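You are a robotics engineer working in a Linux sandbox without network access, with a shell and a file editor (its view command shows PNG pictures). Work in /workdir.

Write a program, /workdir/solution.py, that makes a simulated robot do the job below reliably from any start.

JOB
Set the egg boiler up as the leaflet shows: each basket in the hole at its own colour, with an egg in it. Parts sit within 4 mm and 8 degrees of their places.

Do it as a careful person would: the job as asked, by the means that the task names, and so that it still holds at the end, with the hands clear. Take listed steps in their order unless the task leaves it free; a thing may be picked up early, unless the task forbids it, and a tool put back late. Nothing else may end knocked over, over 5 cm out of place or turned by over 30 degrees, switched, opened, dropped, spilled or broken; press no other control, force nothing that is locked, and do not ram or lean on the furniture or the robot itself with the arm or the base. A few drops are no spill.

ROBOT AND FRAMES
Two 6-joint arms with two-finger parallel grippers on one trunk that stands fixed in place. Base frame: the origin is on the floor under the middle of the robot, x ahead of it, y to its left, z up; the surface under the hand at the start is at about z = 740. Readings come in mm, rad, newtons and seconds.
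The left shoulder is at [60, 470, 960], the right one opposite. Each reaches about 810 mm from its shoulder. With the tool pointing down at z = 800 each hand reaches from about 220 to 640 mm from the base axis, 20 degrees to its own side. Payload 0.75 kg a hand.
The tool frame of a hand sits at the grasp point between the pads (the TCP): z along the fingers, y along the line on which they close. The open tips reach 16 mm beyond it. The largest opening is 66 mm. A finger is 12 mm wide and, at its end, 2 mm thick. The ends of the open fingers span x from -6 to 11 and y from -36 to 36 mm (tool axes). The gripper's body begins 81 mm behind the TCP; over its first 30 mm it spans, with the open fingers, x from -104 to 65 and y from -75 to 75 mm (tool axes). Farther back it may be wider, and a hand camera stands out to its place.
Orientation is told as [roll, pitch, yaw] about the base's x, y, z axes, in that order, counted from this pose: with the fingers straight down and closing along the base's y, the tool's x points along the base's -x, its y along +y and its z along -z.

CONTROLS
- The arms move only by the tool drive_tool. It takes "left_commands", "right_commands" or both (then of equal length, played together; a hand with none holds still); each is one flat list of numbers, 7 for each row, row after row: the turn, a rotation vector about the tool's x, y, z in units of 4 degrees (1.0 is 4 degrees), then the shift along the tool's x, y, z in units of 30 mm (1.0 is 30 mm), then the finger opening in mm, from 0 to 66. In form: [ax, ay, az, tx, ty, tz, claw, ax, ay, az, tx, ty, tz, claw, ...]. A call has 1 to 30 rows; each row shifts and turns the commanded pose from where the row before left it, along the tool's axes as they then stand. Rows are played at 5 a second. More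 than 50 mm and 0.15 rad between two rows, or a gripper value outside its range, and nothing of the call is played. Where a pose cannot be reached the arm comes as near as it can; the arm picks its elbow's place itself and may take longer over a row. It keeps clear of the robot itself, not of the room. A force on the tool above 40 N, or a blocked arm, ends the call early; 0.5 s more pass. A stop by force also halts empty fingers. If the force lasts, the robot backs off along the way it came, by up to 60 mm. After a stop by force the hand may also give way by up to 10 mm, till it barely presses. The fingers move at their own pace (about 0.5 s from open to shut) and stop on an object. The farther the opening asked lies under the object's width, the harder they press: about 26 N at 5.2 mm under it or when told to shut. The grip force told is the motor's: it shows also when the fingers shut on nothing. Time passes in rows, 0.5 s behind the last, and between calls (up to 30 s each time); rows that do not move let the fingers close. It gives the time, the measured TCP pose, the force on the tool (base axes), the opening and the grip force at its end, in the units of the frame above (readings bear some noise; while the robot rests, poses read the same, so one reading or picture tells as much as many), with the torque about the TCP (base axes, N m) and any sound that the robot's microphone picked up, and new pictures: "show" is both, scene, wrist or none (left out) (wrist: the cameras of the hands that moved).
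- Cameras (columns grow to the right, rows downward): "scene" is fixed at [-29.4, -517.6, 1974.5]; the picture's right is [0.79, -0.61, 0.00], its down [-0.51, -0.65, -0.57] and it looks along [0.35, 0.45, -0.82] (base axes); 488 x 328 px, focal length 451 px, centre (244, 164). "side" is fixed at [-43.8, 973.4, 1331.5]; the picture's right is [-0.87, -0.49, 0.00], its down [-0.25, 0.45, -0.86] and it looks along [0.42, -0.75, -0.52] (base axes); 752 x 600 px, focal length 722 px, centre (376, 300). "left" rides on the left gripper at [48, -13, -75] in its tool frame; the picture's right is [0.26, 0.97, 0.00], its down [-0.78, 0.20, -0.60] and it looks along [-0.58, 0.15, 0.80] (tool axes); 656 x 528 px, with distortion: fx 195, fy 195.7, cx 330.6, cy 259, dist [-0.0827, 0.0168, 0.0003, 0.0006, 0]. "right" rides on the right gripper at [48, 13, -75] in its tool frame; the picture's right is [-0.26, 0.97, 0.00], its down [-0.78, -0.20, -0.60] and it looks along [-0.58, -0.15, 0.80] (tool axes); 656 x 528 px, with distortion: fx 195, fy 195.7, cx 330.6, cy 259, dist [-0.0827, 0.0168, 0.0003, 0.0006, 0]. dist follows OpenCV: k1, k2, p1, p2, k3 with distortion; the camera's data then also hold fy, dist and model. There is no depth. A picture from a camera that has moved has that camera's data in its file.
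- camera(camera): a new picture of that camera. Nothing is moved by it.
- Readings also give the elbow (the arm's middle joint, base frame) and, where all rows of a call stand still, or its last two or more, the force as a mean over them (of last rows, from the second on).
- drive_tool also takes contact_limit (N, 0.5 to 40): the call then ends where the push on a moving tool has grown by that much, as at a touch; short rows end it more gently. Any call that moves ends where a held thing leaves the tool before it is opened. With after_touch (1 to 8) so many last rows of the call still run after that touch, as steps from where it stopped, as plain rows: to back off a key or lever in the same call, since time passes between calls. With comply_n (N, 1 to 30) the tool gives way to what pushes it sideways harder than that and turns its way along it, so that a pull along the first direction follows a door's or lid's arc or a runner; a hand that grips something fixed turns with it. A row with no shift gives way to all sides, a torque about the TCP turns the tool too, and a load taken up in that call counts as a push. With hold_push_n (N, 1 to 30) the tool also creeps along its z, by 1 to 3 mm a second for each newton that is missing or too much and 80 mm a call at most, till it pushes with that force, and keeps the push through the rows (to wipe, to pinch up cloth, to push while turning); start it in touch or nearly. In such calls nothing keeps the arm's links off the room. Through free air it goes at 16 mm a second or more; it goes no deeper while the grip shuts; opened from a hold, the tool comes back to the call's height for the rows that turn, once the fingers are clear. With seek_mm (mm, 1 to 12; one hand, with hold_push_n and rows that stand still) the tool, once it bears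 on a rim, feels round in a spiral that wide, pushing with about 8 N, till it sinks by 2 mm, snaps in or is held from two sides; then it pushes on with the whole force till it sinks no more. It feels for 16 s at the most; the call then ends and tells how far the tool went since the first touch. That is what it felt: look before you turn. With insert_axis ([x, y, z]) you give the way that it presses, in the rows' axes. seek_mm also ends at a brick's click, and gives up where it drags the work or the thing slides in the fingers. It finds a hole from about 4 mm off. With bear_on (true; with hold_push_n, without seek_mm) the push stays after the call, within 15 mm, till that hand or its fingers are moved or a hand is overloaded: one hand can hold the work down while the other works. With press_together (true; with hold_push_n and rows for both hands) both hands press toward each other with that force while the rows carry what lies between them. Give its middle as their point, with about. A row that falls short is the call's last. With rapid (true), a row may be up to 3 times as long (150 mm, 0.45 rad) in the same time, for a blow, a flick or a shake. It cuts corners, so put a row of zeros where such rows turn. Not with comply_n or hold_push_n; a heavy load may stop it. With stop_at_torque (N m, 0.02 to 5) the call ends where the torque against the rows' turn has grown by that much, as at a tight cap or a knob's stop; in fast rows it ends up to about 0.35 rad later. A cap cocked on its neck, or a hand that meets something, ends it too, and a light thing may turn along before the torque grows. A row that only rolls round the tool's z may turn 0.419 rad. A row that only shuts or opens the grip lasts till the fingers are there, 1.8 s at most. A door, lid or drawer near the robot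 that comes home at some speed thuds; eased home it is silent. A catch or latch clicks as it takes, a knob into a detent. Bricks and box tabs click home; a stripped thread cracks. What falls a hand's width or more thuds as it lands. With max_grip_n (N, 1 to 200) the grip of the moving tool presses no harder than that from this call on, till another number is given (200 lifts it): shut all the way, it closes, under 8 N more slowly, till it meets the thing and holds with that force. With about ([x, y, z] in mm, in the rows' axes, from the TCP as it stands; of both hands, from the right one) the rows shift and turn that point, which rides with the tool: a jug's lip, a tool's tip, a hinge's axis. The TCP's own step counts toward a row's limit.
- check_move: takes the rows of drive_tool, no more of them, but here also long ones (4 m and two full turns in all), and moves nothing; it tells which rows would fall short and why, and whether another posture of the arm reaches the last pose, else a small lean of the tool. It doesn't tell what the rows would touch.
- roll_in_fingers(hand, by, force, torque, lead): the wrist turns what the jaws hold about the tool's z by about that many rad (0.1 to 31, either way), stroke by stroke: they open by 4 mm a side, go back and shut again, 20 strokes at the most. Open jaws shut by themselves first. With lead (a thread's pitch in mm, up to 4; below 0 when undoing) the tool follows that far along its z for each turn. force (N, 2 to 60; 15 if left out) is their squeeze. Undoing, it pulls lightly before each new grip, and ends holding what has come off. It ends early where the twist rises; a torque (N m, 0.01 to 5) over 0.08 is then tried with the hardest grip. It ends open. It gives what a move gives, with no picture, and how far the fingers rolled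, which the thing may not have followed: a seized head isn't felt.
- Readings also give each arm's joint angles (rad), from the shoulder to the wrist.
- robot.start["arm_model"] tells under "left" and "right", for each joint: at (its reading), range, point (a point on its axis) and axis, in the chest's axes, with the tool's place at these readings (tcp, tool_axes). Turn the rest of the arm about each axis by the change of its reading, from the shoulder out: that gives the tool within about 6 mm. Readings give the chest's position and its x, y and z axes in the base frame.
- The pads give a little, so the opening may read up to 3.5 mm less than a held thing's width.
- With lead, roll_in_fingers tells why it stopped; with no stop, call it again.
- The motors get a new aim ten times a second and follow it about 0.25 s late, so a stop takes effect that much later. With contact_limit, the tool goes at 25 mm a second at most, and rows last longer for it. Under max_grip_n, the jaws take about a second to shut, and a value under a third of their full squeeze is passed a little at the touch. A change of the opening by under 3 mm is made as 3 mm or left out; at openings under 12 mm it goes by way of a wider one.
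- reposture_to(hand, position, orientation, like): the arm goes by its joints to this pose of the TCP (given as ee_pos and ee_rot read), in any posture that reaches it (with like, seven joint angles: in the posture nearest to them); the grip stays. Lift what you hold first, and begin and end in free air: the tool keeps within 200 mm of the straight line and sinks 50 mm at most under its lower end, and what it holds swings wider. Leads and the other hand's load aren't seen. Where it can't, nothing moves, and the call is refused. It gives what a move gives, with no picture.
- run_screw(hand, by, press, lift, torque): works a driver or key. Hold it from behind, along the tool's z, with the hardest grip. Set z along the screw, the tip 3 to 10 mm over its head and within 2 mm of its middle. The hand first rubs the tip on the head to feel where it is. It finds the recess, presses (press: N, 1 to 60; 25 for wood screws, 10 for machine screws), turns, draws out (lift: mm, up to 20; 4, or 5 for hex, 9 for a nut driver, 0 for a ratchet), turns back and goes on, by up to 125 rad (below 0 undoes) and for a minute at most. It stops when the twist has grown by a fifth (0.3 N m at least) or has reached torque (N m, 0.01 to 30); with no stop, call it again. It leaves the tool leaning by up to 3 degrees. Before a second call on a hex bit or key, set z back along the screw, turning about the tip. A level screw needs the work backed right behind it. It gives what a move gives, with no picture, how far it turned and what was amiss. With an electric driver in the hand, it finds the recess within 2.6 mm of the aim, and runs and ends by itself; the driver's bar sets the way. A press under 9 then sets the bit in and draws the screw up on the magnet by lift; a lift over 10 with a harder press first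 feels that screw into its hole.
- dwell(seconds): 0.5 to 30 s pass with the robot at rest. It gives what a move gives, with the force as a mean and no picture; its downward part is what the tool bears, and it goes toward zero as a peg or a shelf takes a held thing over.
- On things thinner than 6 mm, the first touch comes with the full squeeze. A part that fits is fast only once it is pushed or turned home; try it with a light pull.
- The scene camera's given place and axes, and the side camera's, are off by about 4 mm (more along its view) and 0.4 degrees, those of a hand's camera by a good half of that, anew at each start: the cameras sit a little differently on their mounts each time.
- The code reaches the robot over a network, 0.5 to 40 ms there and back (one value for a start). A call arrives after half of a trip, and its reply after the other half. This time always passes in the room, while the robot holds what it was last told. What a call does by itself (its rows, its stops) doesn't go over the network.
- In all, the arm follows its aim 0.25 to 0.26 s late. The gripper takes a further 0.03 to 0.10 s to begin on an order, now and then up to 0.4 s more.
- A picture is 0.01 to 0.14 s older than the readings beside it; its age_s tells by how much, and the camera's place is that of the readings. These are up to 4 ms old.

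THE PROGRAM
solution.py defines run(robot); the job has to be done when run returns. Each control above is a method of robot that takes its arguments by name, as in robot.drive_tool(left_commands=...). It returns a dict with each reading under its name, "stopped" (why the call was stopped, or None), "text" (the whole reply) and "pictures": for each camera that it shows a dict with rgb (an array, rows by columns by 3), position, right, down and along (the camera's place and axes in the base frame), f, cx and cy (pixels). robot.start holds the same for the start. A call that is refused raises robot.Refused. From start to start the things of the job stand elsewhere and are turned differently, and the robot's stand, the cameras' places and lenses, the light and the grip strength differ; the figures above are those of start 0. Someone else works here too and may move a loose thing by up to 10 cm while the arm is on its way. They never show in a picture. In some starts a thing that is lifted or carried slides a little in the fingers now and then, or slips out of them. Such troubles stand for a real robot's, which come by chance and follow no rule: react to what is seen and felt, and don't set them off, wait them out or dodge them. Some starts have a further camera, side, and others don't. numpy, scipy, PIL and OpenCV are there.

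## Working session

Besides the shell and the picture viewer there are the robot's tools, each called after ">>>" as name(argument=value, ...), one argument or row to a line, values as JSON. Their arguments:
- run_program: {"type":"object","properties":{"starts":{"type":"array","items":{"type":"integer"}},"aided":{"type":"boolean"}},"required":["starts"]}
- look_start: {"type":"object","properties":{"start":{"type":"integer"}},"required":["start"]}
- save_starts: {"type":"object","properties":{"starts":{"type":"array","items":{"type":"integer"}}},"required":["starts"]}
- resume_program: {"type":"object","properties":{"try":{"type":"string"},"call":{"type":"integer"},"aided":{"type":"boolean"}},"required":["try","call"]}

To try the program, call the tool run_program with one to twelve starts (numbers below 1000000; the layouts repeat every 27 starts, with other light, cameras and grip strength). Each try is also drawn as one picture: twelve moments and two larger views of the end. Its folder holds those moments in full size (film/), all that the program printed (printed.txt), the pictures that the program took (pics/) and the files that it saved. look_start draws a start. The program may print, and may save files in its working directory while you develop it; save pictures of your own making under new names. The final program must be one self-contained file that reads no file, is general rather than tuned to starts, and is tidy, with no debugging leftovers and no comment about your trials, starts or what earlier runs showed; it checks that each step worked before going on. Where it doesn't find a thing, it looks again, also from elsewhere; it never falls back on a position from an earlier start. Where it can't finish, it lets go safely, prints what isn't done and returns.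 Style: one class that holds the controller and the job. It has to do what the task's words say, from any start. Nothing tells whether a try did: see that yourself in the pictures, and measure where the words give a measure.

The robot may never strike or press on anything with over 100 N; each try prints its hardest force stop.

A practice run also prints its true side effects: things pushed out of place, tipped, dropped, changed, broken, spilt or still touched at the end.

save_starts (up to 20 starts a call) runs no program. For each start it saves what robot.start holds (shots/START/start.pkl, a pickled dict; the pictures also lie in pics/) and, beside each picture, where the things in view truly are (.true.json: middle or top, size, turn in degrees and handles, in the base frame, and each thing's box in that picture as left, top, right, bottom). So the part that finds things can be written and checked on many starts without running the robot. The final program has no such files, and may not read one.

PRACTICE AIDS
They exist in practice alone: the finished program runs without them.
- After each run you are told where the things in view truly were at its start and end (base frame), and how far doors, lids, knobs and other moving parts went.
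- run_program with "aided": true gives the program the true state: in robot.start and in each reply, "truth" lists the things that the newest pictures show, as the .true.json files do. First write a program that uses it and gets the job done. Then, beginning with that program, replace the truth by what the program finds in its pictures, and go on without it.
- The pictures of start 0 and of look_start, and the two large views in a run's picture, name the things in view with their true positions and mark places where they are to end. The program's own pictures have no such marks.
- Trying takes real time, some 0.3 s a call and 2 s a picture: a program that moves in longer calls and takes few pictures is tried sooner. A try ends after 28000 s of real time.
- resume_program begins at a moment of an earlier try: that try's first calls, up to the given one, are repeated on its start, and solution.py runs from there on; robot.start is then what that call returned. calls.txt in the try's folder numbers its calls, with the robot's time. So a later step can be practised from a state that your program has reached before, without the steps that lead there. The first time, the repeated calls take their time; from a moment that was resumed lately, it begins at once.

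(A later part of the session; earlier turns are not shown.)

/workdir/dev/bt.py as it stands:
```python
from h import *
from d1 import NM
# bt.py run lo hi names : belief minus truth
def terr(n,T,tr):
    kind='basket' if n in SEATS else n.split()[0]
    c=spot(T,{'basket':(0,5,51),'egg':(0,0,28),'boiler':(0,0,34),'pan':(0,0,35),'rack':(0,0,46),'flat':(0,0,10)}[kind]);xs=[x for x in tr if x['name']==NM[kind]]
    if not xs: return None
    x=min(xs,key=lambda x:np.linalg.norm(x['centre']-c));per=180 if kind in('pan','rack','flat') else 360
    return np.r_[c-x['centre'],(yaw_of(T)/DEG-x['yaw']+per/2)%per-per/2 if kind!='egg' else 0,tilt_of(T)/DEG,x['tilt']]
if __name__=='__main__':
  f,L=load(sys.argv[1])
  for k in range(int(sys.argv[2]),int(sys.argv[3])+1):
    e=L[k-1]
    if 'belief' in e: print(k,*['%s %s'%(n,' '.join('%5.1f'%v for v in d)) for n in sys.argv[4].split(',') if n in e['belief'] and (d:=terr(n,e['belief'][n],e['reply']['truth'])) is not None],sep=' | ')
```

```bash
cd /workdir && cat src/60_motion.py src/70_plan.py
```

```text
    # -------------------------------------------------------------- moving

    def command_for(self, hand, q):
        """The pose to command so that the arm, for all its sag and friction, comes to the posture q."""
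        arm = self.arms[hand]
        T, axes, points = arm_chain(hand, q)
        masses = [(0.8, 0.3 * points[1] + 0.7 * points[2], 2), (0.73, 0.38 * points[2] + 0.62 * points[3], 3),
                  (0.8, spot(T, (-8, 0, -110)), 6)]
        if arm.load:
            masses.append((WEIGHT[arm.load.kind], spot(T @ arm.load.pose, 25 * UP), 6))
        torque = np.zeros(6)
        for mass, centre, n in masses:
            torque[:n] += (np.cross(centre - points[:n], -9.81e-3 * mass * UP) * axes[:n]).sum(1)
        return forward(hand, q - SAG * torque + FRICTION * arm.drag)

    def anchor(self, hand):
        """Makes the arm's commanded pose known by commanding a pose outright."""
        arm = self.arms[hand]
        arm.goal, arm.trim, arm.drag = self.joints(hand), np.zeros(6), np.zeros(6)
        arm.aim = self.command_for(hand, arm.goal)
        try:
            self.reading = self.robot.reposture_to(
                hand=hand, position=arm.aim[:3, 3].tolist(), like=np.insert(arm.goal * JOINT_SIGN[hand], 2, 0).tolist(),
                orientation=Rotation.from_matrix(arm.aim[:3, :3] @ DOWN).as_euler("xyz").tolist())
            arm.anchored = not self.reading["stopped"]
        except self.robot.Refused:
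            arm.anchored = False

    def rebase(self, hand):
        """Lets the next move count from where the arm has really got to."""
        arm = self.arms[hand]
        arm.goal = self.joints(hand)
        arm.trim = difference(arm.aim, self.command_for(hand, arm.goal))

    def play(self, hand, aims, **options):
        """Commands these poses, one a row."""
        arm, rows = self.arms[hand], []
        for aim in aims:
            step = difference(aim, arm.aim)
            count = int(max(np.linalg.norm(step[:3]) / 48, np.linalg.norm(step[3:]) / 0.145)) + 1
            for _ in range(count):
                shift, twist = step.reshape(2, 3) @ arm.aim[:3, :3] / count
                rows.append([*twist / (4 * DEG), *shift / 30, arm.opening])
                arm.aim = nudged(arm.aim, step / count)
        for first in range(0, len(rows), 30):
            commands = {hand + "_commands": np.ravel(rows[first:first + 30]).tolist()}
            self.reading = self.robot.drive_tool(**commands, **options)
            if self.reading["stopped"] or "out of reach" in self.reading["text"]:
                self.note("STOP", self.reading["text"][:300])
                arm.anchored = False
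            if self.reading["stopped"]:
                arm.aim, arm.drag = self.read_tool(hand), np.zeros(6)
                self.rebase(hand)
                raise RuntimeError(self.reading["stopped"])

    def follow(self, hand, postures, **options):
        """Leads the arm through postures, one a row."""
        arm, aims = self.arms[hand], []
        for k, q in enumerate(postures):
            heading = postures[min(k + 1, len(postures) - 1)] - arm.goal
            arm.drag = np.where(np.abs(heading) > 0.0016, np.sign(heading), arm.drag)
            arm.trim = arm.trim * np.exp(-np.abs(q - arm.goal).max() / 0.5)
            arm.goal = q
            aims.append(nudged(self.command_for(hand, q), arm.trim))
        self.play(hand, aims, **options)

    def glide(self, hand, tools, stride=10):
        """Leads the tool from where it is through poses that lie close together."""
        self.rebase(hand)
        postures = [self.arms[hand].goal]
        for T in tools:
            postures.append(self.near_posture(hand, T, postures[-1]))
        self.follow(hand, paced(hand, postures, stride))

    def inch(self, hand, T):
        """Takes the tool's tip the last bit toward where the pose T has it.

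        The way across is left to the wrist, so that the stiffer joints need not turn back.
        """
        here, tip = self.tool(hand), self.tip(hand)
        lever = spot(here, tip) - spot(here, -HAND * UP)
        goal = spot(here, tip) + spot(T - here, tip) * [0.65, 0.65, 1]
        across = (goal - spot(here, tip)) * [1, 1, 0]
        swing = np.cross(lever, across - UP * (across @ lever) / lever[2]) / (lever @ lever)
        here = nudged(here, np.r_[0, 0, 0, swing])
        self.glide(hand, [shifted(here, goal - spot(here, tip))])
        self.note_hop(hand, T)

    def travel(self, hand, goal):
        """Takes an arm to a posture through free air, the other arm being parked first."""
        for other in HANDS:
            if other != hand:
                self.park(other)
        self.follow(hand, self.passage(hand, goal))
        if not self.arms[hand].anchored:
            self.anchor(hand)

    def park(self, hand):
        if np.abs(self.arms[hand].goal - PARKED).max() > 0.1:
            self.follow(hand, self.passage(hand, PARKED))

    def grip(self, hand, opening, **options):
        arm = self.arms[hand]
        arm.opening = float(np.clip(opening, 0, 66))
        self.follow(hand, [arm.goal] * 2, **options)


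    # -------------------------------------------------------------- planning

    def obstacles(self, but=None):
        loose = [thing for thing in self.things.values() if thing is not but and thing.pose is not None and not thing.holder]
        return [(PLATFORM, np.eye(4))] + [(body, thing.pose) for thing in loose for body in thing.shape.bulk]

    def bodies(self, hand):
        """The hand and what it holds."""
        load = self.arms[hand].load
        if load:
            return gripper(hand, self.width(hand)) + [(body, load.pose) for body in load.shape.bulk]
        return gripper(hand, self.arms[hand].opening)

    @staticmethod
    def station(base, poses, gap=7.0, rims=(-np.inf,)):
        """A place for a part: the poses that it may have there, in the frame of the thing base if there is one.

        There the fingers open by gap on each side. Their tips stay above one of the rims, and the part slides down the rest.
        """
        return Record(base=base, poses=np.repeat(poses, len(rims), 0), rims=np.tile(rims, len(poses)), gap=gap, onward=0.0)

    @staticmethod
    def frame_of(station):
        return station.base.pose if station.base else np.eye(4)

    def costs(self, hand, thing, station, grasps):
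        """How awkward each grasp is (columns) for each pose at a station (rows)."""
        tools = station.poses[:, None] @ np.array([grasp.pose for grasp in grasps])
        slides = headroom(tools, station.rims[:, None])
        tools = self.frame_of(station) @ shifted(tools, slides[..., None] * UP)
        lean = np.pi - tilt_of(tools)
        margin = joint_margin(self.posture(hand, tools))
        cost = np.where((margin > 0) & (lean < 63 * DEG),
                        lean ** 2 + np.exp(-np.abs(margin) / 0.12) + np.maximum(tools[..., 2, 0] - 0.2, 0), np.inf)
        widths = np.array([grasp.width for grasp in grasps])
        for width in set(widths):
            for rise in (0, 20, 45):
                chosen = np.isfinite(cost) & (widths == width)
                gap = clearance(gripper(hand, width + 2 * station.gap), shifted(tools[chosen], rise * UP),
                                self.obstacles(thing), 12)
                cost[chosen] += np.where(gap > -3.5, np.exp(-gap / 3) * (2 if rise else 4), np.inf)
        return cost + SLIDE_COST * slides + [grasp.cost for grasp in grasps]

    def free_spots(self, thing, count=6):
        """Well spread places on the table where a part can be set down to be gripped anew."""
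        grid = lattice(range(290, 600, 10), range(-300, 560, 10), TABLE + 10)
        room = np.min([distance_to(body, apply(inverse(T), grid)) for body, T in self.obstacles(thing)], 0)
        room -= np.linalg.norm(thing.shape.corners[:, :2], axis=1).max()
        stretch = np.max([np.linalg.norm((grid - SHOULDER[hand])[:, :2], axis=1) for hand in HANDS], 0)
        merit = np.where(room > 10, np.minimum(room, 60) - 0.2 * np.maximum(stretch, 590), -np.inf)
        spots = []
        while len(spots) < count and np.isfinite(merit.max()):
            spots.append(grid[merit.argmax()])
            merit[np.linalg.norm(grid - spots[-1], axis=1) < 120] = -np.inf
        rests = [spins(24)]
        if thing.kind in LYING and tilt_of(self.where(thing)) > 30 * DEG:
            rests.append((spins(24)[:, None] @ LYING[thing.kind] @ spins(2 if thing.kind == "egg" else 1)).reshape(-1, 4, 4))
        return [self.station(None, standing(x, y) @ poses, 5.0) for x, y, _ in spots for poses in rests]

    def route(self, thing, goal, grasps):
        """The cheapest way to the goal, by free spots if need be: first hand, first grasp, and the stations."""
        def table(station):
            return np.array([self.costs(hand, thing, station, grasps) for hand in HANDS])

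        turns = spins(48 if thing.kind == "egg" else 1)
        source = self.station(None, self.where(thing) @ turns)
        picks, rest = table(source), table(goal).min(1, keepdims=True)
        spots = self.free_spots(thing)
        for station, cost in [(station, table(station)) for station in spots] * 3:
            onward = (cost + rest).min((0, 2)) + REGRIP_COST
            if thing.kind == "egg" and tilt_of(station.poses[0]) < DEG:
                onward[:] = onward.min()
            rest = np.minimum(rest, (cost + onward[:, None]).min(1, keepdims=True))
            station.onward = np.minimum(onward, 100)
        h, i, j = np.unravel_index((picks + rest).argmin(), picks.shape)
        return Record(cost=(picks + rest).min(), hand=HANDS[h], spin=turns[i], grasp=grasps[j].pose,
                      width=grasps[j].width, gap=source.gap, stations=[goal, *spots])

    def destination(self, thing, stations):
        """The best station, pose and rim for a part as it sits in the hand; failing all, where it came from."""
        grasp = Record(pose=inverse(thing.pose), width=self.width(thing.holder), cost=0)
        options = [(1000, self.station(None, thing.source[None]), thing.source, -np.inf)]
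        for station in stations:
            costs = self.costs(thing.holder, thing, station, [grasp])[:, 0] + station.onward
            options += [(cost, station, T, rim) for cost, T, rim in zip(costs, station.poses, station.rims)]
        return min(options, key=lambda option: option[0])

    def corridor(self, hand, T):
        """Offsets from the tool pose T that lead up into free air with the most room."""
        bodies, obstacles = self.bodies(hand), self.obstacles()
        sideways = np.vstack([np.zeros(3), ring(1.5, 0, n=8), ring(3, 0, n=8)])
        offsets = [np.zeros(3)]
        while offsets[-1][2] < 140:
            options = offsets[-1] + 12 * UP + sideways
            gaps = clearance(bodies, shifted(T, options), obstacles, 14)
            best = (np.minimum(gaps, 6) - 0.25 * np.linalg.norm(sideways, axis=1)).argmax()
            offsets.append(options[best])
            if gaps[best] >= 14 and offsets[-1][2] > 40:
                break
        return np.array(offsets)

    def passage(self, hand, goal):
        """Postures that take the arm to the goal posture clear of everything."""
        start = self.arms[hand].goal
        bodies, obstacles = self.bodies(hand), self.obstacles()
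        ends = self.tool(hand, np.array([start, goal]))
        inward = unit((SHOULDER[hand] - ends[:, :3, 3]) * [1, 1, 0])
        at_ends = clearance(bodies, ends, obstacles, 25) - 1
        best = None
        for rise, pull in sorted(((rise, pull) for rise in range(0, 260, 20) for pull in (0, 70, 140)), key=sum):
            lifts = np.maximum(ends[:, 2, 3].min() + rise - ends[:, 2, 3], 0)
            vias = [self.near_posture(hand, shifted(T, lift * UP + pull * way), q, elbow=0.72)
                    for T, lift, way, q in zip(ends, lifts, inward, (start, goal))]
            path = paced(hand, [start, *vias, goal], 32)
            tools = self.tool(hand, path)
            away = np.linalg.norm(tools[:, None, :2, 3] - ends[:, :2, 3], axis=2)
            spare = (clearance(bodies, tools, obstacles, 25) - np.minimum((at_ends + 0.2 * away).min(1), 25)).min()
            if best is None or spare > best[0]:
                best = spare, path
            if spare >= 0:
                break
        return best[1]
```

```bash
cd /workdir && cat src/55_find.py && cat dev/debug.py && cat dev/pn.py dev/n.sh
```

```text
    # -------------------------------------------------------------- finding

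    def orient(self, view):
        """Finds roughly how far a wrist is off its readings, from the things already known."""
        hand, items = view.name, self.scenery(view)
        edges = outline(view, items, range(len(self.known())))
        _, axes, points = arm_chain(hand, self.joints(hand))
        errors = lattice(*[range(-9, 10)] * 3) * DEG
        moves = pose(Rotation.from_rotvec(-errors @ axes[3:]).as_matrix(), points[3]) @ pose(p=-points[3])
        if edges.weights.sum() > 150:
            self.arms[hand].error[3:6] += errors[(contrast(view, edges, moves, 7) - 300 * (errors ** 2).sum(1)).argmax()]
            self.cameras[hand].oriented = True

    def sites(self, thing, views, reach):
        """Points on the table, or on what stands there, over which the views leave room for a thing."""
        mesh, height, _ = SEARCH[thing.kind]
        sites = lattice(np.arange(210 + thing.shape.half.min(), 900, mesh), range(-530, 790, mesh), TABLE)
        if reach:
            sites = sites[np.linalg.norm((sites - thing.pose[:3, 3])[:, :2], axis=1) < reach]
        for other in self.known():
            nested = thing.kind in CONTENTS.get(other.kind, ()) or other.kind in CONTENTS.get(thing.kind, ())
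            nested = nested and any(part.kind == "flat" or self.tries["moves", part.name] for part in (thing, other))
            if not (other is thing or other.holder or nested):
                local = apply(inverse(other.pose), sites + 15 * UP)
                sites = sites[distance_to(other.shape.solids[0], local) > 0.5 * thing.shape.half.min()]
        sites[:, 2] = self.floor_under(thing, sites)
        if reach:
            sites = np.vstack([sites, sites[sites[:, 2] > TABLE] + 14 * UP])
        likely, empty = np.zeros((2, len(sites)))
        for view in views:
            colour = view.maps[thing.shape.edges[0].colour] if thing.kind in ("basket", "egg") else 1 - view.maps["table"]
            pixels, inside = project(view.lens, view.camera, sites + height * UP)
            likely += inside & (sample(cv2.blur(colour, (5, 5)), pixels) > 0.3)
            empty += inside & (sample(cv2.blur(view.maps["table"], (5, 5)), pixels) > 0.85)
        return sites[(likely > 0) & (empty < 0.4 * likely)]

    def guesses(self, thing, views, reach, count=6):
        """The few distinct poses at rest that best suit the colours in the views."""
        mesh, _, rests = SEARCH[thing.kind]
        if thing.kind == "basket" and self.tries["searches", thing.name]:
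            rests = np.concatenate([rests, rests @ LYING["basket"]])
        sites = self.sites(thing, views, reach)

        def best_move(T, moves, margin):
            scores = sum(contrast(view, outline(view, [(thing, thing.shape, T)], [0], False), moves, margin) for view in views)
            return scores.max(), moves[scores.argmax()] @ T

        ranked, chosen = [], []
        _, tiles = np.unique(sites[:, :2] // (14 * mesh), axis=0, return_inverse=True)
        for tile in set(tiles.ravel()):
            here = sites[tiles.ravel() == tile]
            ranked += [best_move(shifted(rest, here.mean(0)), pose(p=here - here.mean(0)), 0.65 * mesh) for rest in rests]
        for score, T in sorted(ranked, key=lambda entry: -entry[0]):
            if score > 1 and len(chosen) < count and all(np.abs(difference(T, other) / ([25] * 3 + [0.35] * 3)).max() > 1 for other in chosen):
                chosen.append(T)
        x, y, yaw = lattice(*[np.linspace(-0.6, 0.6, 7)] * 3).T
        return [best_move(T, standing(T[0, 3] + mesh * x, T[1, 3] + mesh * y, 10 * DEG * yaw, T[2, 3]) @ pose(p=-T[:3, 3]),
                          2 + 0.12 * mesh)[1] for T in chosen]

    def find(self, thing, views, reach=None):
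        """Searches the views for a thing, within reach of its last place or anywhere. Tells whether it was found."""
        for view in views:
            self.situate(view)
        starts, fits = [], []
        for T in self.guesses(thing, views, reach) + [thing.pose] * bool(reach):
            flat = self.resting(thing, T)
            if flat is not None:
                starts.append((flat, AT_REST + doubt(0, 3 * (thing.kind == "egg"), 0, 0), 0.08))
            if flat is None or reach:
                starts.append((T, ADRIFT, 0))
        for T, prior, bonus in starts:
            fit = self.fit(thing, T, prior, views)
            if POOR_MATCH < fit.match < 0.7:
                fit = self.fit(thing, fit.pose, prior, views)
            self.note("guess", thing.name, fit.pose[:3, 3], yaw_of(fit.pose) / DEG, tilt_of(fit.pose) / DEG, fit.shown, fit.match)
            taken = any(other is not thing and np.linalg.norm(spot(fit.pose - self.where(other), 25 * UP)) < 30
                        for other in self.known(thing.kind))
            if fit.match > GOOD_MATCH and fit.shown > {"egg": 3.5, "basket": 8}.get(thing.kind, 35) and not taken:
                fits.append(((fit.match - POOR_MATCH + bonus) * np.sqrt(fit.shown), fit))
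        if fits:
            best = max(fits, key=lambda entry: entry[0])[1]
            self.relocate(thing, best.pose, best.prior + doubt(20 / len(views) ** 2, 0, 0, 0))
            thing.vague = thing.kind == "egg" and len(views) == 1 or tilt_of(best.pose) > 5 * DEG
            self.note("found", thing.name, best.pose[:3, 3], yaw_of(best.pose) / DEG, tilt_of(best.pose) / DEG, best.shown, best.match)
        return bool(fits)

    def catch_up(self, load, view):
        """Finds a load again that has slid down between the pads."""
        down = unit(-view.tools[load.holder][2, :3] * [1, 0, 1])
        still, *slid = (self.fit(load, shifted(load.pose, slide * down), self.slack(load, share), [view])
                        for slide, share in ((0, 0.7), (0, 4), (6, 2), (12, 2), (6, 8)))
        best = max(slid, key=lambda fit: fit.closeness * (fit.shown > 0.7 * still.shown))
        if best.closeness > still.closeness + 0.06 and best.match > max(still.match + 0.03, GOOD_MATCH):
            self.note("slid", load.name, still.match, best.match, still.closeness, best.closeness, difference(best.pose, load.pose) / [1, 1, 1, DEG, DEG, DEG])
            self.believe(load, best.pose, self.slack(load, 1))

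    def absorb(self, name, picture, sought=()):
        """Brings the belief up to date with a fresh picture, and searches it for those of the sought that are missing."""
        self.age()
        view = self.develop(name, picture)
        if self.known() and not self.cameras[name].oriented:
            self.orient(view)
        if name in HANDS and self.arms[name].load:
            self.catch_up(self.arms[name].load, view)
        self.track(view)
        matches = [thing.match for thing in self.known() if thing.shown > 10 and not thing.holder]
        if name in HANDS and len(matches) > 2 and np.median(matches) < NO_MATCH:
            self.note("astray", name)
            self.loosen(self.arms[name], np.diag(0.5 * ARM_DOUBT) ** 2)
            self.track(view)
        for thing in self.things.values():
            if thing.name in sought and (thing.lost or thing.missed) and self.find(thing, [view]):
                self.track(view, ROUNDS[-1:])
        self.note_view(view)
        return view

    def look(self, name, sought=()):
        return self.absorb(name, self.robot.camera(camera=name)["pictures"][name], sought)

    def peek(self, point, distance, earlier=(), sought=()):
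        """Looks at a point with the nearest free hand, from another side than the earlier views. Gives all the views."""
        hand = min((hand for hand in HANDS if not self.arms[hand].load), key=lambda hand: np.linalg.norm(point - SHOULDER[hand]))
        station = self.station(None, shifted(spins(16), point))
        aims = [aim for share in (1, 1.5, 2) for aim in holds((0, 0, 0), 52, 3 * share, (0,), range(-60, 61, 15), depth=-share * distance)]
        tools = station.poses[:, None] @ np.array([aim.pose for aim in aims])
        postures = self.posture(hand, tools)
        cost = self.costs(hand, None, station, aims) + 0.15 * np.abs(postures[..., 5])
        sights = unit(spot(tools, self.cameras[hand].pose[:3, 3]) - point)
        for view in earlier:
            cost += 2 * np.exp(6 * (sights @ unit(view.camera[:3, 3] - point) - 1))
        if not np.isfinite(cost.min()):
            return list(earlier)
        self.arms[hand].opening = 66.0
        self.travel(hand, postures.reshape(-1, 6)[cost.argmin()])
        return [*earlier, self.look(hand, sought)]

    def survey(self, points):
        """Looks over the table at these points and searches the views together for what is lost."""
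        for hand in HANDS:
            self.park(hand)
        unseen = [name for name in LANDMARKS if self.things[name].pose is None]
        views = [self.look(name, unseen) for name in self.cameras if name not in HANDS]
        for point in points:
            views += self.peek(point, 270, sought=unseen)
        self.compare(views)

    def compare(self, views):
        for view in views:
            self.situate(view)
        for thing in self.known():
            if thing.name in LANDMARKS and not self.tries["moves", thing.name]:
                fit = self.fit(thing, thing.pose, AT_REST, views)
                shift = np.abs(apply(fit.pose - thing.pose, thing.shape.corners)).max()
                thing.lost = fit.shown > 14 and (fit.match < GOOD_MATCH or shift > 4)
        found = [thing for thing in self.things.values()
                 if thing.lost and (thing.pose is not None and self.find(thing, views, 200) or self.find(thing, views))]
        for view in views:
            self.track(view, ROUNDS[1:])
        for thing in found:
            self.level(thing)

    def seek(self, thing):
        """Looks for a missing thing, first at its last place, then around it and then all over the table."""
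        self.tries["searches", thing.name] += 1
        self.note("seek", thing.name, thing.lost, thing.shown, thing.match)
        if not thing.lost:
            self.inspect(thing)
        nearby = [] if thing.pose is None else [ring(70, TABLE, *thing.pose[:2, 3], n=3)]
        for points in nearby + LOOKOUTS[1:] + LOOKOUTS[:1]:
            if thing.lost:
                self.survey(points)
        if thing.lost:
            self.tries["searches", thing.name] = LIMITS["searches"]

    def circle(self, point, distance):
        """Views of a point from three sides."""
        views = [self.look(hand) for hand in HANDS if self.arms[hand].load]
        for _ in range(3):
            views = self.peek(point, distance, views)
        return views

    def inspect(self, thing):
        """Finds out from close by how a thing stands or lies."""
        views = self.circle(spot(thing.pose, thing.shape.corners.mean(0)), 70 if thing.kind == "egg" else 130)
        thing.lost = True
        if views and self.find(thing, views, 50):
            if thing.kind == "egg":
                self.discern(thing, views)
            for view in views:
                self.track(view, ROUNDS[-1:])
            self.level(thing)
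        thing.missed = thing.vague = False

    def discern(self, egg, views):
        """Finds which end of an egg is its point."""
        centre = pose(p=EGG_LENGTH / 2 * UP)
        fits = []
        for tilt in range(0, 360, 45):
            T = egg.pose @ centre @ pose(turn(1, tilt * DEG)) @ inverse(centre)
            for _ in range(2):
                fits.append(self.fit(egg, T, doubt(8, 8, 20, 20), views))
                T = fits[-1].pose
        best = max(fits, key=lambda fit: fit.closeness + 0.05 * (tilt_of(fit.pose) < 30 * DEG))
        self.note("inspect", egg.name, [(int(tilt_of(f.pose) / DEG), int(100 * f.closeness)) for f in fits[1::2]])
        self.believe(egg, best.pose, ADRIFT)

    def note(self, *a):
        np.set_printoptions(precision=1, suppress=True, linewidth=220)
        print("[%d %.0f]" % (len(getattr(self.robot, "log", [])), self.reading["clock"]), *[("%.2f" % x if isinstance(x, float) else str(x).replace("\n", "")) for x in a], file=getattr(self.robot, "notes", None), flush=True)

    def note_hop(self, hand, T):
        tip = self.tip(hand)
        self.note("hop", hand[0], "z%.0f" % spot(T, tip)[2], "err", spot(self.tool(hand), tip) - spot(T, tip), difference(self.tool(hand), T)[3:] / DEG, "trim", self.arms[hand].trim[:3])

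    def note_view(self, view):
        self.note("look", view.name, " ".join("%s:%d/%.2f" % (t.name.replace(" ", "")[:4], t.shown, t.match) for t in self.known() if t.shown > 3))
        if hasattr(self.robot, "log") and hasattr(view, "edges"):
            e = self.robot.log[-1]
            e["edges"] = (view.edges.pixels.astype(np.float32), view.found.astype(np.float16))
            e["belief"] = {t.name: self.where(t) for t in self.known()}
            e["eye"] = view.camera
            e["tools"] = {h: self.tool(h) for h in HANDS}

    def snapshot(self):
        return dict(P=self.covariance.astype(np.float32), tries=dict(self.tries),
                    arms={h: {k: (v.name if k == "load" and v else np.copy(v) if isinstance(v, np.ndarray) else v) for k, v in vars(a).items()} for h, a in self.arms.items()},
                    cameras={n: dict(vars(c)) for n, c in self.cameras.items()},
                    things={n: {k: v for k, v in vars(t).items() if k != "shape"} for n, t in self.things.items()})


class Recorder:
    def __init__(self, robot):
        self.inner, self.start, self.Refused, self.log = robot, dict(robot.start), robot.Refused, []
        self.resumed = not self.start.get("pictures")
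        if self.resumed:
            self.start["pictures"] = {n: robot.camera(camera=n)["pictures"][n] for n in ("scene", "left", "right")}
        self.first = self.pack(robot.start)
        self.notes = open("notes.txt", "w")

    def pack(self, r):
        d = dict(r)
        d["pictures"] = {c: {k: (cv2.imencode(".jpg", v, [cv2.IMWRITE_JPEG_QUALITY, 96, cv2.IMWRITE_JPEG_SAMPLING_FACTOR, cv2.IMWRITE_JPEG_SAMPLING_FACTOR_444])[1] if k == "rgb" else v) for k, v in p.items()} for c, p in r.get("pictures", {}).items()}
        return d

    def __getattr__(self, name):
        def call(**kw):
            if len(self.log) > 1400: raise KeyboardInterrupt
            entry = dict(call=name, args=kw, goal={h: a.goal for h, a in self.job.arms.items()}, aim={h: a.aim for h, a in self.job.arms.items()})
            if name == "camera":
                entry["before"] = self.job.snapshot()
            self.log.append(entry)
            try:
                r = getattr(self.inner, name)(**kw)
            except self.Refused as e:
                entry["refused"] = str(e)
                self.job.note("REFUSED", e)
                raise
            entry["reply"] = self.pack(r)
            for k in r:
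                if "sound" in k or "heard" in k: self.job.note("SOUND", k, r[k])
            return r
        return call


def run(robot):
    import pickle, traceback
    rec = Recorder(robot)
    rec.job = EggBoilerJob(rec)
    try:
        main(rec.job)
    except (Exception, KeyboardInterrupt):
        print(traceback.format_exc()[-200:])
        rec.job.note("CRASH", traceback.format_exc())
    pickle.dump((rec.first, rec.log), open("log.pkl", "wb"))


def main(job):
    if job.robot.resumed:
        for n in ("pan", "rack", *SEATS): job.tries["moves", n] = 1
    job.run()

from h import *
# pan carry: per picture true tilt, and true height of the rim over the fingertip
for run in sys.argv[1:]:
    f,L=load(run);out=[];r=f
    for k,e in enumerate(L[:130]):
        if e['call']!='camera': r=e.get('reply',r);continue
        h=e['args']['camera']
        if 'belief' not in e or h not in HANDS or e['before']['arms'][h]['load']!='pan': continue
        t=[t for t in e['reply']['truth'] if t['name']=='water pan']
        if not t: continue
        t=t[0];T=e['tools'][h];tip=spot(T,(PAD_X,0,FINGER_END));p=spot(inverse(e['belief']['pan']),tip)
        if not out: out.append('F%.0f'%r[h+'_grasp_force'])
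        rel=Rotation.from_matrix((inverse(e['belief']['pan'])@T)[:3,:3]).as_matrix()
        if len(out)<6: out.append('| t%d dz%.0f w%.1f ov%.0f r%.0f'%(t['tilt'],tip[2]-t['centre'][2],r[h+'_gripper_width'],70-p[2],np.arcsin(rel[2,1])/DEG*np.sign(rel[1,1]*p[1])))
    print(run[-2:],*out)
#!/bin/sh
# n.sh RUN lo hi [width]
awk -v lo=$2 -v hi=$3 '{k=substr($1,2)+0; if(k>=lo&&k<=hi)print}' /workdir/runs/$1/notes.txt | sed 's/  */ /g; s/\[ /[/g' | cut -c1-${4:-130}
```

```bash
cd /workdir && ls runs/014_start103 runs/014_start100 runs/014_start101; cut -c1-170 runs/014_start103/notes.txt | grep -v "hop" | head -90
```

```text
runs/014_start100:
calls.txt
film.png
log.pkl
notes.txt
printed.txt
solution.py

runs/014_start101:
calls.txt
film.png
log.pkl
notes.txt
printed.txt
solution.py

runs/014_start103:
calls.txt
film.png
log.pkl
notes.txt
printed.txt
solution.py
[5 8] guess boiler [508.  292.4 740. ] -79.46 0.14 112.43 0.73
[5 8] guess boiler [508.4 292.5 739.9] 100.31 0.28 85.19 0.57
[5 8] guess boiler [487.8 288.7 740. ] 100.62 0.33 85.50 0.46
[5 8] guess boiler [521.  293.2 740. ] -88.73 0.16 110.00 0.42
[5 8] guess boiler [470.3 217.7 740. ] 10.12 0.10 126.34 0.25
[5 8] guess boiler [464.2 255.3 740. ] -170.13 0.03 91.52 0.38
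[5 8] found boiler [508.  292.4 740. ] -79.46 0.14 112.43 0.73
[5 8] guess pan [646.5 613.  740. ] 50.92 0.06 40.12 0.81
[5 8] guess pan [562.6  15.8 740. ] 64.67 0.06 68.96 0.41
[5 8] guess pan [543.6 -20.2 740. ] 92.69 0.45 62.33 0.48
[5 8] guess pan [524.6 -11.5 740. ] 111.32 0.06 62.74 0.42
[5 8] guess pan [573.8 -32.3 740. ] 1.65 0.21 63.87 0.45
[5 8] guess pan [480.3   6.4 740. ] 4.16 0.08 62.89 0.43
[5 8] found pan [646.5 613.  740. ] 50.92 0.06 40.12 0.81
[5 8] guess rack [430.6 610.  740. ] 92.00 0.08 73.99 0.81
[5 8] guess rack [542.2  25.  739.9] 93.96 0.23 102.13 0.47
[5 8] guess rack [460.9 642.6 740. ] 2.09 0.05 66.20 0.33
[5 8] guess rack [398. 641. 740.] 1.29 0.05 74.00 0.31
[5 8] guess rack [509.1  59.3 740. ] 0.39 0.12 100.38 0.44
[5 8] guess rack [432.7 611.4 740. ] 147.25 0.04 71.49 0.44
[5 8] found rack [430.6 610.  740. ] 92.00 0.08 73.99 0.81
[5 8] guess red [308.4  60.3 740. ] -164.97 0.04 22.39 0.62
[5 8] guess red [308.4  60.  740. ] 10.30 0.01 24.72 0.34
[5 8] guess red [308.7  60.3 740. ] -72.70 0.01 24.70 0.31
[5 8] guess red [308.5  59.6 740. ] 172.67 0.03 23.54 0.79
[5 8] guess red [307.9  60.4 740. ] 85.79 0.01 24.16 0.23
[5 8] guess red [308.4  59.6 740. ] -31.10 0.04 24.73 0.48
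[5 8] found red [308.5  59.6 740. ] 172.67 0.03 23.54 0.79
[5 8] guess yellow [314.6 -50.  740. ] -72.61 0.01 26.14 0.85
[5 8] guess yellow [314.9 -49.9 740. ] 167.25 0.02 26.95 0.72
[5 8] guess yellow [314.4 -50.2 740. ] -92.20 0.05 26.14 0.71
[5 8] guess yellow [314.  -50.1 740. ] 74.01 0.01 26.16 0.29
[5 8] guess yellow [314.3 -50.3 740. ] 12.88 0.01 26.16 0.42
[5 8] guess yellow [314.6 -50.2 740. ] -38.84 0.02 26.15 0.44
[5 8] found yellow [314.6 -50.  740. ] -72.61 0.01 26.14 0.85
[5 8] guess green [337.9 339.7 740. ] -12.42 0.01 21.57 0.84
[5 8] guess green [337.  339.3 740. ] 86.14 0.01 21.13 0.23
[5 8] guess green [336.5 339.9 740. ] -22.68 0.07 21.58 0.82
[5 8] guess green [337.5 339.5 740. ] 53.79 0.01 21.58 0.25
[5 8] guess green [339.  339.7 740. ] 0.57 0.09 21.57 0.80
[5 8] guess green [337.8 339.6 740. ] 162.89 0.02 20.55 0.53
[5 8] found green [337.9 339.7 740. ] -12.42 0.01 21.57 0.84
[5 8] guess blue [ 342.2 -142.5  740. ] -81.94 0.03 15.56 0.86
[5 8] guess blue [ 342.3 -142.2  740. ] -174.48 0.03 13.02 0.72
[5 8] guess blue [ 342.3 -142.4  740. ] 147.97 0.03 14.07 0.77
[5 8] guess blue [ 342.  -142.4  740. ] 53.98 0.01 15.56 0.37
[5 8] guess blue [ 342.6 -143.4  740. ] -72.90 0.06 15.57 0.85
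[5 8] guess blue [ 342.3 -143.   740. ] 9.22 0.01 15.57 0.32
[5 8] found blue [ 342.2 -142.5  740. ] -81.94 0.03 15.56 0.86
[5 8] guess purple [412.2  65.7 740. ] 133.27 0.02 23.18 0.77
[5 8] guess purple [412.   65.7 740. ] 44.95 0.01 24.27 0.26
[5 8] guess purple [412.7  65.8 740. ] 109.52 0.10 22.98 0.61
[5 8] guess purple [412.   65.9 740. ] 23.53 0.00 24.28 0.25
[5 8] guess purple [411.9  66.1 740. ] -96.17 0.01 24.26 0.27
[5 8] guess purple [410.5  67.4 740. ] 144.94 0.04 21.93 0.72
[5 8] found purple [412.2  65.7 740. ] 133.27 0.02 23.18 0.77
[5 8] look scene boil:111/0.73 pan:40/0.81 rack:74/0.81 red:22/0.79 yell:26/0.85 gree:21/0.84 blue:15/0.86 purp:23/0.77
[6 8] look side boil:179/0.79 pan:110/0.79 rack:191/0.85 red:36/0.84 yell:27/0.84 gree:43/0.81 blue:25/0.83 purp:35/0.74
[8 28] look left boil:297/0.73 pan:38/0.74 rack:13/0.83 red:60/0.80 yell:50/0.79 gree:8/0.61 blue:24/0.83 purp:49/0.83
[10 31] look left boil:182/0.78 pan:60/0.76 rack:259/0.85 red:59/0.78 yell:21/0.79 gree:60/0.76 blue:8/0.85 purp:59/0.80
[12 34] look left boil:128/0.80 pan:66/0.80 rack:228/0.84
[15 40] look right boil:91/0.69 red:56/0.76 yell:55/0.83 gree:39/0.82 blue:46/0.77 purp:42/0.77
[17 43] look right boil:120/0.66 red:74/0.79 yell:70/0.80 gree:8/0.68 blue:57/0.78 purp:52/0.78
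[19 45] look right boil:33/0.65 red:24/0.68 yell:80/0.83 blue:65/0.81 purp:55/0.78
[19 45] guess egg 1 [ 556.9 -230.7  740.9] 5.85 0.00 70.19 0.83
[19 45] guess egg 1 [ 487.2 -123.   740.2] 5.95 0.01 69.93 0.83
[19 45] guess egg 1 [686.1 -71.3 762.5] 155.73 91.71 51.95 0.81
[19 45] guess egg 1 [ 470.5 -133.   777.1] 28.36 124.24 71.90 0.72
[19 45] guess egg 1 [636.3 -52.9 764.6] -16.03 96.22 51.50 0.81
[19 45] guess egg 1 [507.1  86.7 743.3] -4.07 0.01 52.49 0.85
[19 45] found egg 1 [ 556.9 -230.7  740.9] 5.85 0.00 70.19 0.83
[19 45] guess egg 2 [ 487.2 -123.   740.2] 5.95 0.01 69.93 0.83
[19 45] guess egg 2 [686.1 -71.3 762.5] 155.73 91.71 51.95 0.81
[19 45] guess egg 2 [ 470.5 -133.   777.1] 28.36 124.24 71.90 0.72
[19 45] guess egg 2 [636.3 -52.9 764.6] -16.03 96.22 51.50 0.81
[19 45] guess egg 2 [507.1  86.7 743.3] -4.07 0.01 52.49 0.85
[19 45] guess egg 2 [678.9 -80.6 764.4] 128.06 97.41 53.57 0.76
[19 45] found egg 2 [ 487.2 -123.   740.2] 5.95 0.01 69.93 0.83
[19 45] guess egg 3 [686.1 -71.3 762.5] 155.73 91.71 51.95 0.81
[19 45] guess egg 3 [636.3 -52.9 764.6] -16.03 96.22 51.50 0.81
[19 45] guess egg 3 [507.1  86.7 743.3] -4.07 0.01 52.49 0.85
[19 45] guess egg 3 [678.9 -80.6 764.4] 128.06 97.41 53.57 0.76
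[19 45] guess egg 3 [668.1 -85.1 765.3] 103.14 100.03 53.16 0.72
[19 45] guess egg 3 [635.8 -59.8 765.8] -2.82 99.07 51.95 0.79
[19 45] found egg 3 [507.1  86.7 743.3] -4.07 0.01 52.49 0.85
[19 45] guess egg 4 [686.1 -71.3 762.5] 155.73 91.71 51.95 0.81
[19 45] guess egg 4 [636.3 -52.9 764.6] -16.03 96.22 51.50 0.81
[19 45] guess egg 4 [678.9 -80.6 764.4] 128.06 97.41 53.57 0.76
[19 45] guess egg 4 [668.1 -85.1 765.3] 103.14 100.03 53.16 0.72
[19 45] guess egg 4 [635.8 -59.8 765.8] -2.82 99.07 51.95 0.79
```

```bash
cd /workdir && export OMP_NUM_THREADS=1 OPENBLAS_NUM_THREADS=1; dev/n.sh 014_start103 20 130 150 | grep -v "guess\|hop" | head -60; cd dev; python3 pn.py 014_start103 014_start100 014_start101; cat h.py ae.py show.py hist.py
```

```text
[22 82] look left boil:39/0.73 pan:144/0.71 rack:28/0.86 red:13/0.81 yell:10/0.80 whit:12/0.78
[24 84] look left boil:42/0.72 pan:97/0.66 rack:19/0.86 red:6/0.81 yell:9/0.83 whit:4/0.82
[27 86] look left boil:41/0.69 pan:91/0.69 rack:9/0.87 red:3/0.81 yell:6/0.78
[31 90] look left boil:37/0.65 pan:87/0.64 rack:6/0.86
[31 90] bottom [-2.4 0. -3. ] -2.86 [1. -0.2 -2.4] [-6.0, -1.9, 0.9]
[32 91] width 3.00 22.90 [1.2 0.8 -3. -0.3 0.2 -0.1]
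[33 91] slid pan 0.63 0.66 0.16 0.30 [2.2 2.7 1.7 -3.3 -0.2 0.4]
[33 91] look left pan:79/0.62 rack:39/0.86
[38 97] slid pan 0.37 0.66 0.08 0.28 [0.5 -3.1 6.1 4.7 0.4 0.7]
[38 97] look left pan:66/0.66 rack:49/0.86
[38 97] place 1.75 boiler [0. 0. 20.] slide 1.76
[40 102] slid pan 0.51 0.57 0.11 0.19 [1.7 1.4 6.2 -1.5 0.1 -0.5]
[40 102] look left boil:63/0.83 pan:69/0.57 gree:50/0.82 whit:23/0.64
[42 104] look left boil:60/0.82 pan:67/0.55 gree:46/0.82 whit:21/0.63
[44 106] slid pan 0.36 0.58 0.09 0.20 [-7.3 3.7 -0.8 -3.3 -9. -0.1]
[44 106] look left boil:50/0.82 pan:88/0.57 gree:42/0.78 whit:7/0.47
[48 109] slid pan 0.48 0.63 0.16 0.22 [-8.7 3. -5.2 -3. -5.8 -0.1]
[48 109] look left boil:47/0.80 pan:84/0.62 gree:46/0.78
[48 109] SETBACK the place has changed
[52 115] route pan boiler left 2.55 3 [9.1 98.5 14.6 0.4]
[52 115] place 0.34 boiler [0. 0. 20.] slide 0.00
[54 117] slid pan 0.34 0.64 0.06 0.28 [1. -9.4 9.4 9.6 -3.6 2.5]
[54 117] look left boil:46/0.69 pan:75/0.66 gree:80/0.77
[56 120] look left boil:60/0.80 pan:73/0.65 gree:65/0.75
[58 122] look left boil:56/0.82 pan:74/0.62 gree:63/0.78
[58 122] bottom [3.2 -2.7 43.9] 16.29 [-0.6 -0.5 -0.8] [-5.1, 1.1, 24.1]
[58 122] SETBACK it does not go in
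[62 128] route pan boiler left 2.48 3 [3.4 89.6 3.4 0. ]
[62 128] place 1.21 boiler [0. 0. 20.] slide 0.00
[64 130] look left boil:64/0.78 pan:74/0.64 gree:77/0.79
[66 132] look left boil:63/0.81 pan:74/0.66 gree:71/0.77
[68 134] slid pan 0.36 0.60 0.11 0.26 [-9.7 1.5 -5.7 -1.2 -10.5 -1.5]
[68 134] look left boil:53/0.82 pan:103/0.60 gree:65/0.77
[71 136] slid pan 0.56 0.67 0.17 0.26 [-7.3 -4.6 -12. 2.1 -4.4 1.5]
[71 136] look left boil:50/0.84 pan:100/0.72 gree:65/0.79
[71 136] SETBACK the place has changed
[75 142] route pan boiler left 2.53 3 [11.6 97.1 13.5 1.6]
[75 142] place 6.20 boiler [0. 0. 20.] slide 8.33
[77 145] look left boil:46/0.83 pan:101/0.71 rack:43/0.84 gree:80/0.77
[79 147] look left boil:48/0.84 pan:100/0.71 rack:35/0.84 gree:86/0.76
[81 149] look left boil:51/0.83 pan:100/0.23 rack:23/0.67 gree:78/0.79
[85 153] look left boil:51/0.84 pan:100/0.24 rack:20/0.68 gree:76/0.79
[85 153] bottom [2.5 -1.9 20.3] 13.16 [-0.5 2.1 -8. ] [0.4, -3.2, 15.5]
[85 153] SETBACK it does not go in
[89 158] route pan boiler left 2.48 3 [2.6 76.1 2. 1.5]
[89 158] place 6.79 boiler [0. 0. 20.] slide 8.46
[91 160] look left boil:46/0.84 pan:102/0.24 rack:47/0.74 gree:82/0.76
[93 162] look left boil:48/0.84 pan:101/0.24 rack:34/0.71 gree:86/0.78
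[95 164] look left boil:51/0.83 pan:101/0.24 rack:21/0.66 gree:78/0.80
[99 168] look left boil:51/0.83 pan:101/0.26 rack:19/0.63 gree:76/0.81
[99 168] bottom [0.5 0.6 18.4] 10.76 [1.1 0.1 -6.4] [-7.7, 2.7, 16.4]
[99 168] SETBACK it does not go in
[103 174] route pan boiler left 2.48 3 [1.2 74. 1.6 1.3]
[103 174] place 6.27 boiler [0. 0. 20.] slide 7.92
[105 175] look left boil:47/0.83 pan:98/0.21 rack:37/0.79 gree:82/0.76
[107 177] look left boil:51/0.82 pan:98/0.24 rack:20/0.77 gree:86/0.77
[109 179] look left boil:51/0.82 pan:98/0.26 rack:10/0.71 gree:77/0.80
[113 183] look left boil:52/0.82 pan:98/0.24 rack:5/0.45 gree:75/0.79
[113 183] bottom [1.2 -1.1 18.7] 11.87 [0.5 2.1 -6.3] [-4.8, 0.6, 16.1]
[113 183] SETBACK it does not go in
03 F23 | t0 dz10 w3.0 ov20 r3 | t5 dz16 w2.8 ov20 r-2 | t4 dz17 w3.0 ov12 r-0 | t4 dz16 w3.0 ov13 r0 | t9 dz14 w2.8 ov10 r4
00 F21 | t0 dz12 w2.9 ov22 r0 | t7 dz21 w3.6 ov23 r-9 | t2 dz17 w4.2 ov23 r-12 | t2 dz13 w4.3 ov23 r-12 | t11 dz12 w4.3 ov30 r-13
01 F33 | t0 dz13 w2.7 ov21 r0 | t4 dz19 w2.7 ov22 r-4 | t1 dz15 w2.7 ov24 r-5 | t2 dz13 w2.7 ov25 r-5 | t7 dz5 w3.2 ov20 r3
import sys,glob,time,pickle,os,json
sys.path.insert(0,'/workdir/dev')
_src=''.join(open(f).read() for f in sorted(glob.glob('/workdir/src/*.py'))+['/workdir/dev/debug.py'])
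open('/tmp/all.py','w').write(_src)
exec(compile(_src,'/tmp/all.py','exec'))
from util import loadlog,pic,tile,save,camT,plane
np.set_printoptions(precision=2,suppress=True,linewidth=200)
exec(open('/workdir/dev/truth.py').read())
def decode(d):
    d=dict(d);d['pictures']={c:pic(d,c) for c in d['pictures']};return d
def draw(view,sc=2):
    im=cv2.resize(np.clip(view.tone**2-4,0,255).astype(np.uint8),None,fx=sc,fy=sc,interpolation=cv2.INTER_CUBIC)
    if hasattr(view,'edges'):
        for u,q in zip(view.edges.pixels,view.found): cv2.circle(im,tuple(int(x) for x in (u+.5)*sc),1 if sc>1 else 0,(0,255,255) if q>.5 else (255,0,255),-1)
    return im
def load(run): return pickle.load(open('/workdir/runs/%s/log.pkl'%run,'rb'))
def jq(r,h): return np.delete(r[h+'_joint angles'],2)*JOINT_SIGN[h]
def aims_of(e,h):
    rows=np.reshape(e['args'][h+'_commands'],(-1,7));T=forward(h,e['aim'][h]);out=[T]
    for r in rows[::-1]:
        T=T@inverse(pose(Rotation.from_rotvec(r[:3]*4*DEG).as_matrix(),r[3:6]*30));out.append(T)
    return backward(h,np.array(out[::-1]))
from h import *
from bt import terr
# ae.py RUN calls : arm errors and belief errors at given calls
f,L=load(sys.argv[1]);np.set_printoptions(precision=1)
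for k in eval(sys.argv[2]):
    while 'belief' not in L[k-1]: k+=1
    e=L[k-1];c=e['args']['camera'];nx=next((x for x in L[k:] if 'before' in x),e)['before']
    a=nx['arms'].get(c,nx['arms']['left']);tr=e['reply']['truth']
    print(k,c[0],jq(L[k-2]['reply'] if L[k-2]['call']!='camera' else f,c)[[0,2]] if c in HANDS else '',a['error'][:6]/DEG,a['error'][6:9],*['%s(%s)%.1f'%(n.replace('egg ','e')[:3],','.join('%d'%round(x) for x in d[:3]),nx['things'][n]['match']) for n in sys.argv[3].split(',') if n in e['belief'] and nx['things'][n]['shown']>3 and (d:=terr(n,e['belief'][n],tr)) is not None])
from h import *
# show.py run calls [scale] [crop]
first,L=load(sys.argv[1]);ims=[];sc=float(sys.argv[3]) if len(sys.argv)>3 else 1
crop=list(map(int,sys.argv[4].split(','))) if len(sys.argv)>4 else [0,0,656,460]
for k in sys.argv[2].split(','):
    e=L[abs(int(k))-1];c=list(e['reply']['pictures'])[0];im=pic(e['reply'],c)['rgb']
    im=np.pad(im,((0,300),(0,300),(0,0)));im=cv2.resize((255*(im/255.)**.75).astype(np.uint8),None,fx=sc,fy=sc,interpolation=cv2.INTER_CUBIC)
    if 'edges' in e and int(k)>0:
        for u,q in zip(*e['edges']): cv2.circle(im,tuple(int(x) for x in (u+.5)*sc),1 if sc>1.2 else 0,(0,255,255) if q>.5 else (255,0,255),-1)
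    x0,y0,x1,y1=[int(v*sc) for v in crop];im=im[y0:y1,x0:x1].copy();cv2.putText(im,k,(3,14),0,.5,(255,255,0),1);ims.append(im)
save('show',tile(ims,min(len(ims),max(1,1700//ims[0].shape[1]))))
from h import *
# history of true changes
first,L=load(sys.argv[1]);lo,hi=(int(sys.argv[2]),int(sys.argv[3])) if len(sys.argv)>2 else (0,9999);seen=set()
for k,r in enumerate([first]+[e.get('reply',{}) for e in L]):
    out=[]
    for t in r.get('truth',[]):
        key=(t['name'],*t['centre'],t['yaw'],t['tilt'])
        if key not in seen and t['name'] in ('egg boiler','water pan','basket rack','egg basket','brown egg','egg flat') and (t['foot_top_z'][0]<775 or len(sys.argv)>4): out.append('%s(%d,%d) z%.1f y%d t%d'%(t['name'].split()[1],*t['centre'][:2],t['foot_top_z'][0],t['yaw'],t['tilt']))
        seen.add(key)
    if out and lo<=k<=hi: print(k,*out)
```

```bash
cd /workdir/dev && export OMP_NUM_THREADS=1 OPENBLAS_NUM_THREADS=1; python3 show.py 014_start103 31,33,38,40,44,48 0.85; python3 ae.py 014_start103 "[31,33,38,40,42,44,48,54,56,58,64,68,71]" pan,boiler; python3 hist.py 014_start103 20 120 a | cut -c1-120
```

```text
31 l [0.3 1. ] [ 1.  -0.4 -0.4 -2.9 -0.4 -2. ] [-0.4  3.   1. ] pan(1,3,0)0.6 boi(3,0,1)0.7
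33 l [0.3 1. ] [ 1.  -0.5 -0.4 -2.8 -0.4 -2. ] [-0.3  3.1  0.9] pan(5,3,-2)0.6
38 l [0.3 1. ] [ 1.  -0.5 -0.4 -2.8 -0.3 -1.9] [-0.3  3.1  0.8] pan(6,2,-2)0.7
40 l [-0.5  1.7] [ 1.  -0.5 -0.4 -2.8 -0.4 -1.9] [0.1 3.3 0.3] pan(5,6,-4)0.6 boi(3,0,1)0.8
42 l [-0.5  1.7] [ 1.  -0.5 -0.4 -2.7 -0.4 -1.9] [0.3 3.4 0.1] pan(6,6,-5)0.6 boi(3,1,1)0.8
44 l [-0.5  1.7] [ 1.  -0.5 -0.5 -2.7 -0.4 -1.9] [ 0.2  3.4 -0.1] pan(6,7,-7)0.6 boi(4,1,1)0.8
48 l [-0.5  1.7] [ 1.  -0.5 -0.5 -2.7 -0.4 -1.9] [ 0.1  3.4 -0.2] pan(7,4,-8)0.6 boi(3,1,1)0.8
54 l [-0.6  1.4] [ 1.  -0.5 -0.5 -2.7 -0.3 -1.8] [ 0.9  2.6 -0.3] pan(6,9,-5)0.7 boi(5,0,1)0.7
56 l [-0.6  1.5] [ 1.  -0.5 -0.5 -2.7 -0.3 -1.8] [ 0.6  2.9 -0.3] pan(7,10,-3)0.7 boi(5,0,1)0.8
58 l [-0.6  1.5] [ 1.  -0.5 -0.5 -2.7 -0.3 -1.8] [ 0.4  3.  -0.3] pan(7,9,-4)0.6 boi(5,0,1)0.8
64 l [-0.6  1.4] [ 1.  -0.5 -0.5 -2.7 -0.2 -1.8] [ 0.5  2.7 -0.2] pan(7,9,-4)0.6 boi(5,0,1)0.8
68 l [-0.6  1.5] [ 1.  -0.5 -0.5 -2.7 -0.3 -1.9] [ 0.4  2.8 -0.4] pan(7,6,-5)0.6 boi(5,0,1)0.8
71 l [-0.6  1.5] [ 1.  -0.5 -0.5 -2.7 -0.3 -1.9] [ 0.3  3.  -0.5] pan(5,-1,3)0.7 boi(4,0,1)0.8
32 pan(639,607) z740.0 y51 t0
34 pan(639,607) z740.0 y51 t2
35 pan(637,608) z740.0 y51 t3
36 pan(635,608) z747.0 y51 t5
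37 pan(638,609) z775.0 y51 t5
39 pan(503,289) z823.0 y101 t4
41 pan(504,288) z808.0 y101 t4
43 pan(506,288) z777.0 y101 t9
45 pan(505,290) z770.0 y101 t11
46 pan(504,291) z763.0 y101 t13
47 pan(504,291) z759.0 y100 t14
49 pan(503,291) z759.0 y100 t14
50 boiler(505,294) z740.0 y-79 t0 pan(504,292) z762.0 y101 t14
51 pan(503,293) z774.0 y101 t14
52 boiler(504,294) z740.0 y-79 t0 pan(494,288) z816.0 y103 t18
53 pan(496,288) z810.0 y103 t14
55 pan(504,284) z808.0 y102 t2
57 pan(503,283) z808.0 y103 t0
60 pan(502,284) z808.0 y102 t1
61 pan(501,284) z823.0 y102 t2
62 pan(503,284) z850.0 y103 t1
63 pan(501,282) z831.0 y102 t4
65 pan(503,286) z808.0 y103 t4
67 pan(506,287) z772.0 y103 t10
69 pan(505,289) z767.0 y102 t12
70 pan(503,290) z760.0 y101 t14
72 pan(503,291) z759.0 y101 t14
73 pan(502,292) z762.0 y101 t14
74 pan(503,294) z779.0 y101 t14
75 pan(503,292) z818.0 y103 t16
76 pan(501,296) z818.0 y101 t4
78 pan(503,296) z807.0 y100 t1
80 pan(503,299) z771.0 y100 t11
82 pan(503,299) z763.0 y100 t13
83 pan(503,300) z759.0 y100 t14
85 pan(503,300) z759.0 y100 t14
86 pan(502,301) z759.0 y101 t14
87 pan(499,306) z761.0 y101 t15
88 pan(501,303) z783.0 y100 t15
89 pan(503,303) z807.0 y100 t14
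90 pan(503,303) z807.0 y101 t13
91 pan(503,302) z807.0 y101 t13
92 pan(502,300) z787.0 y101 t13
94 pan(502,302) z764.0 y101 t13
96 pan(502,302) z762.0 y101 t14
97 pan(502,302) z759.0 y101 t14
101 pan(500,305) z760.0 y101 t15
102 pan(501,303) z781.0 y101 t14
103 pan(501,302) z806.0 y101 t14
104 pan(500,302) z802.0 y101 t13
106 pan(502,300) z791.0 y102 t11
108 pan(502,302) z769.0 y102 t11
110 pan(502,302) z762.0 y102 t13
111 pan(502,302) z759.0 y102 t14
115 pan(500,304) z759.0 y101 t15
116 pan(502,304) z780.0 y101 t14
117 pan(502,305) z807.0 y102 t14
118 pan(502,304) z805.0 y102 t13
120 pan(502,303) z784.0 y101 t13
```

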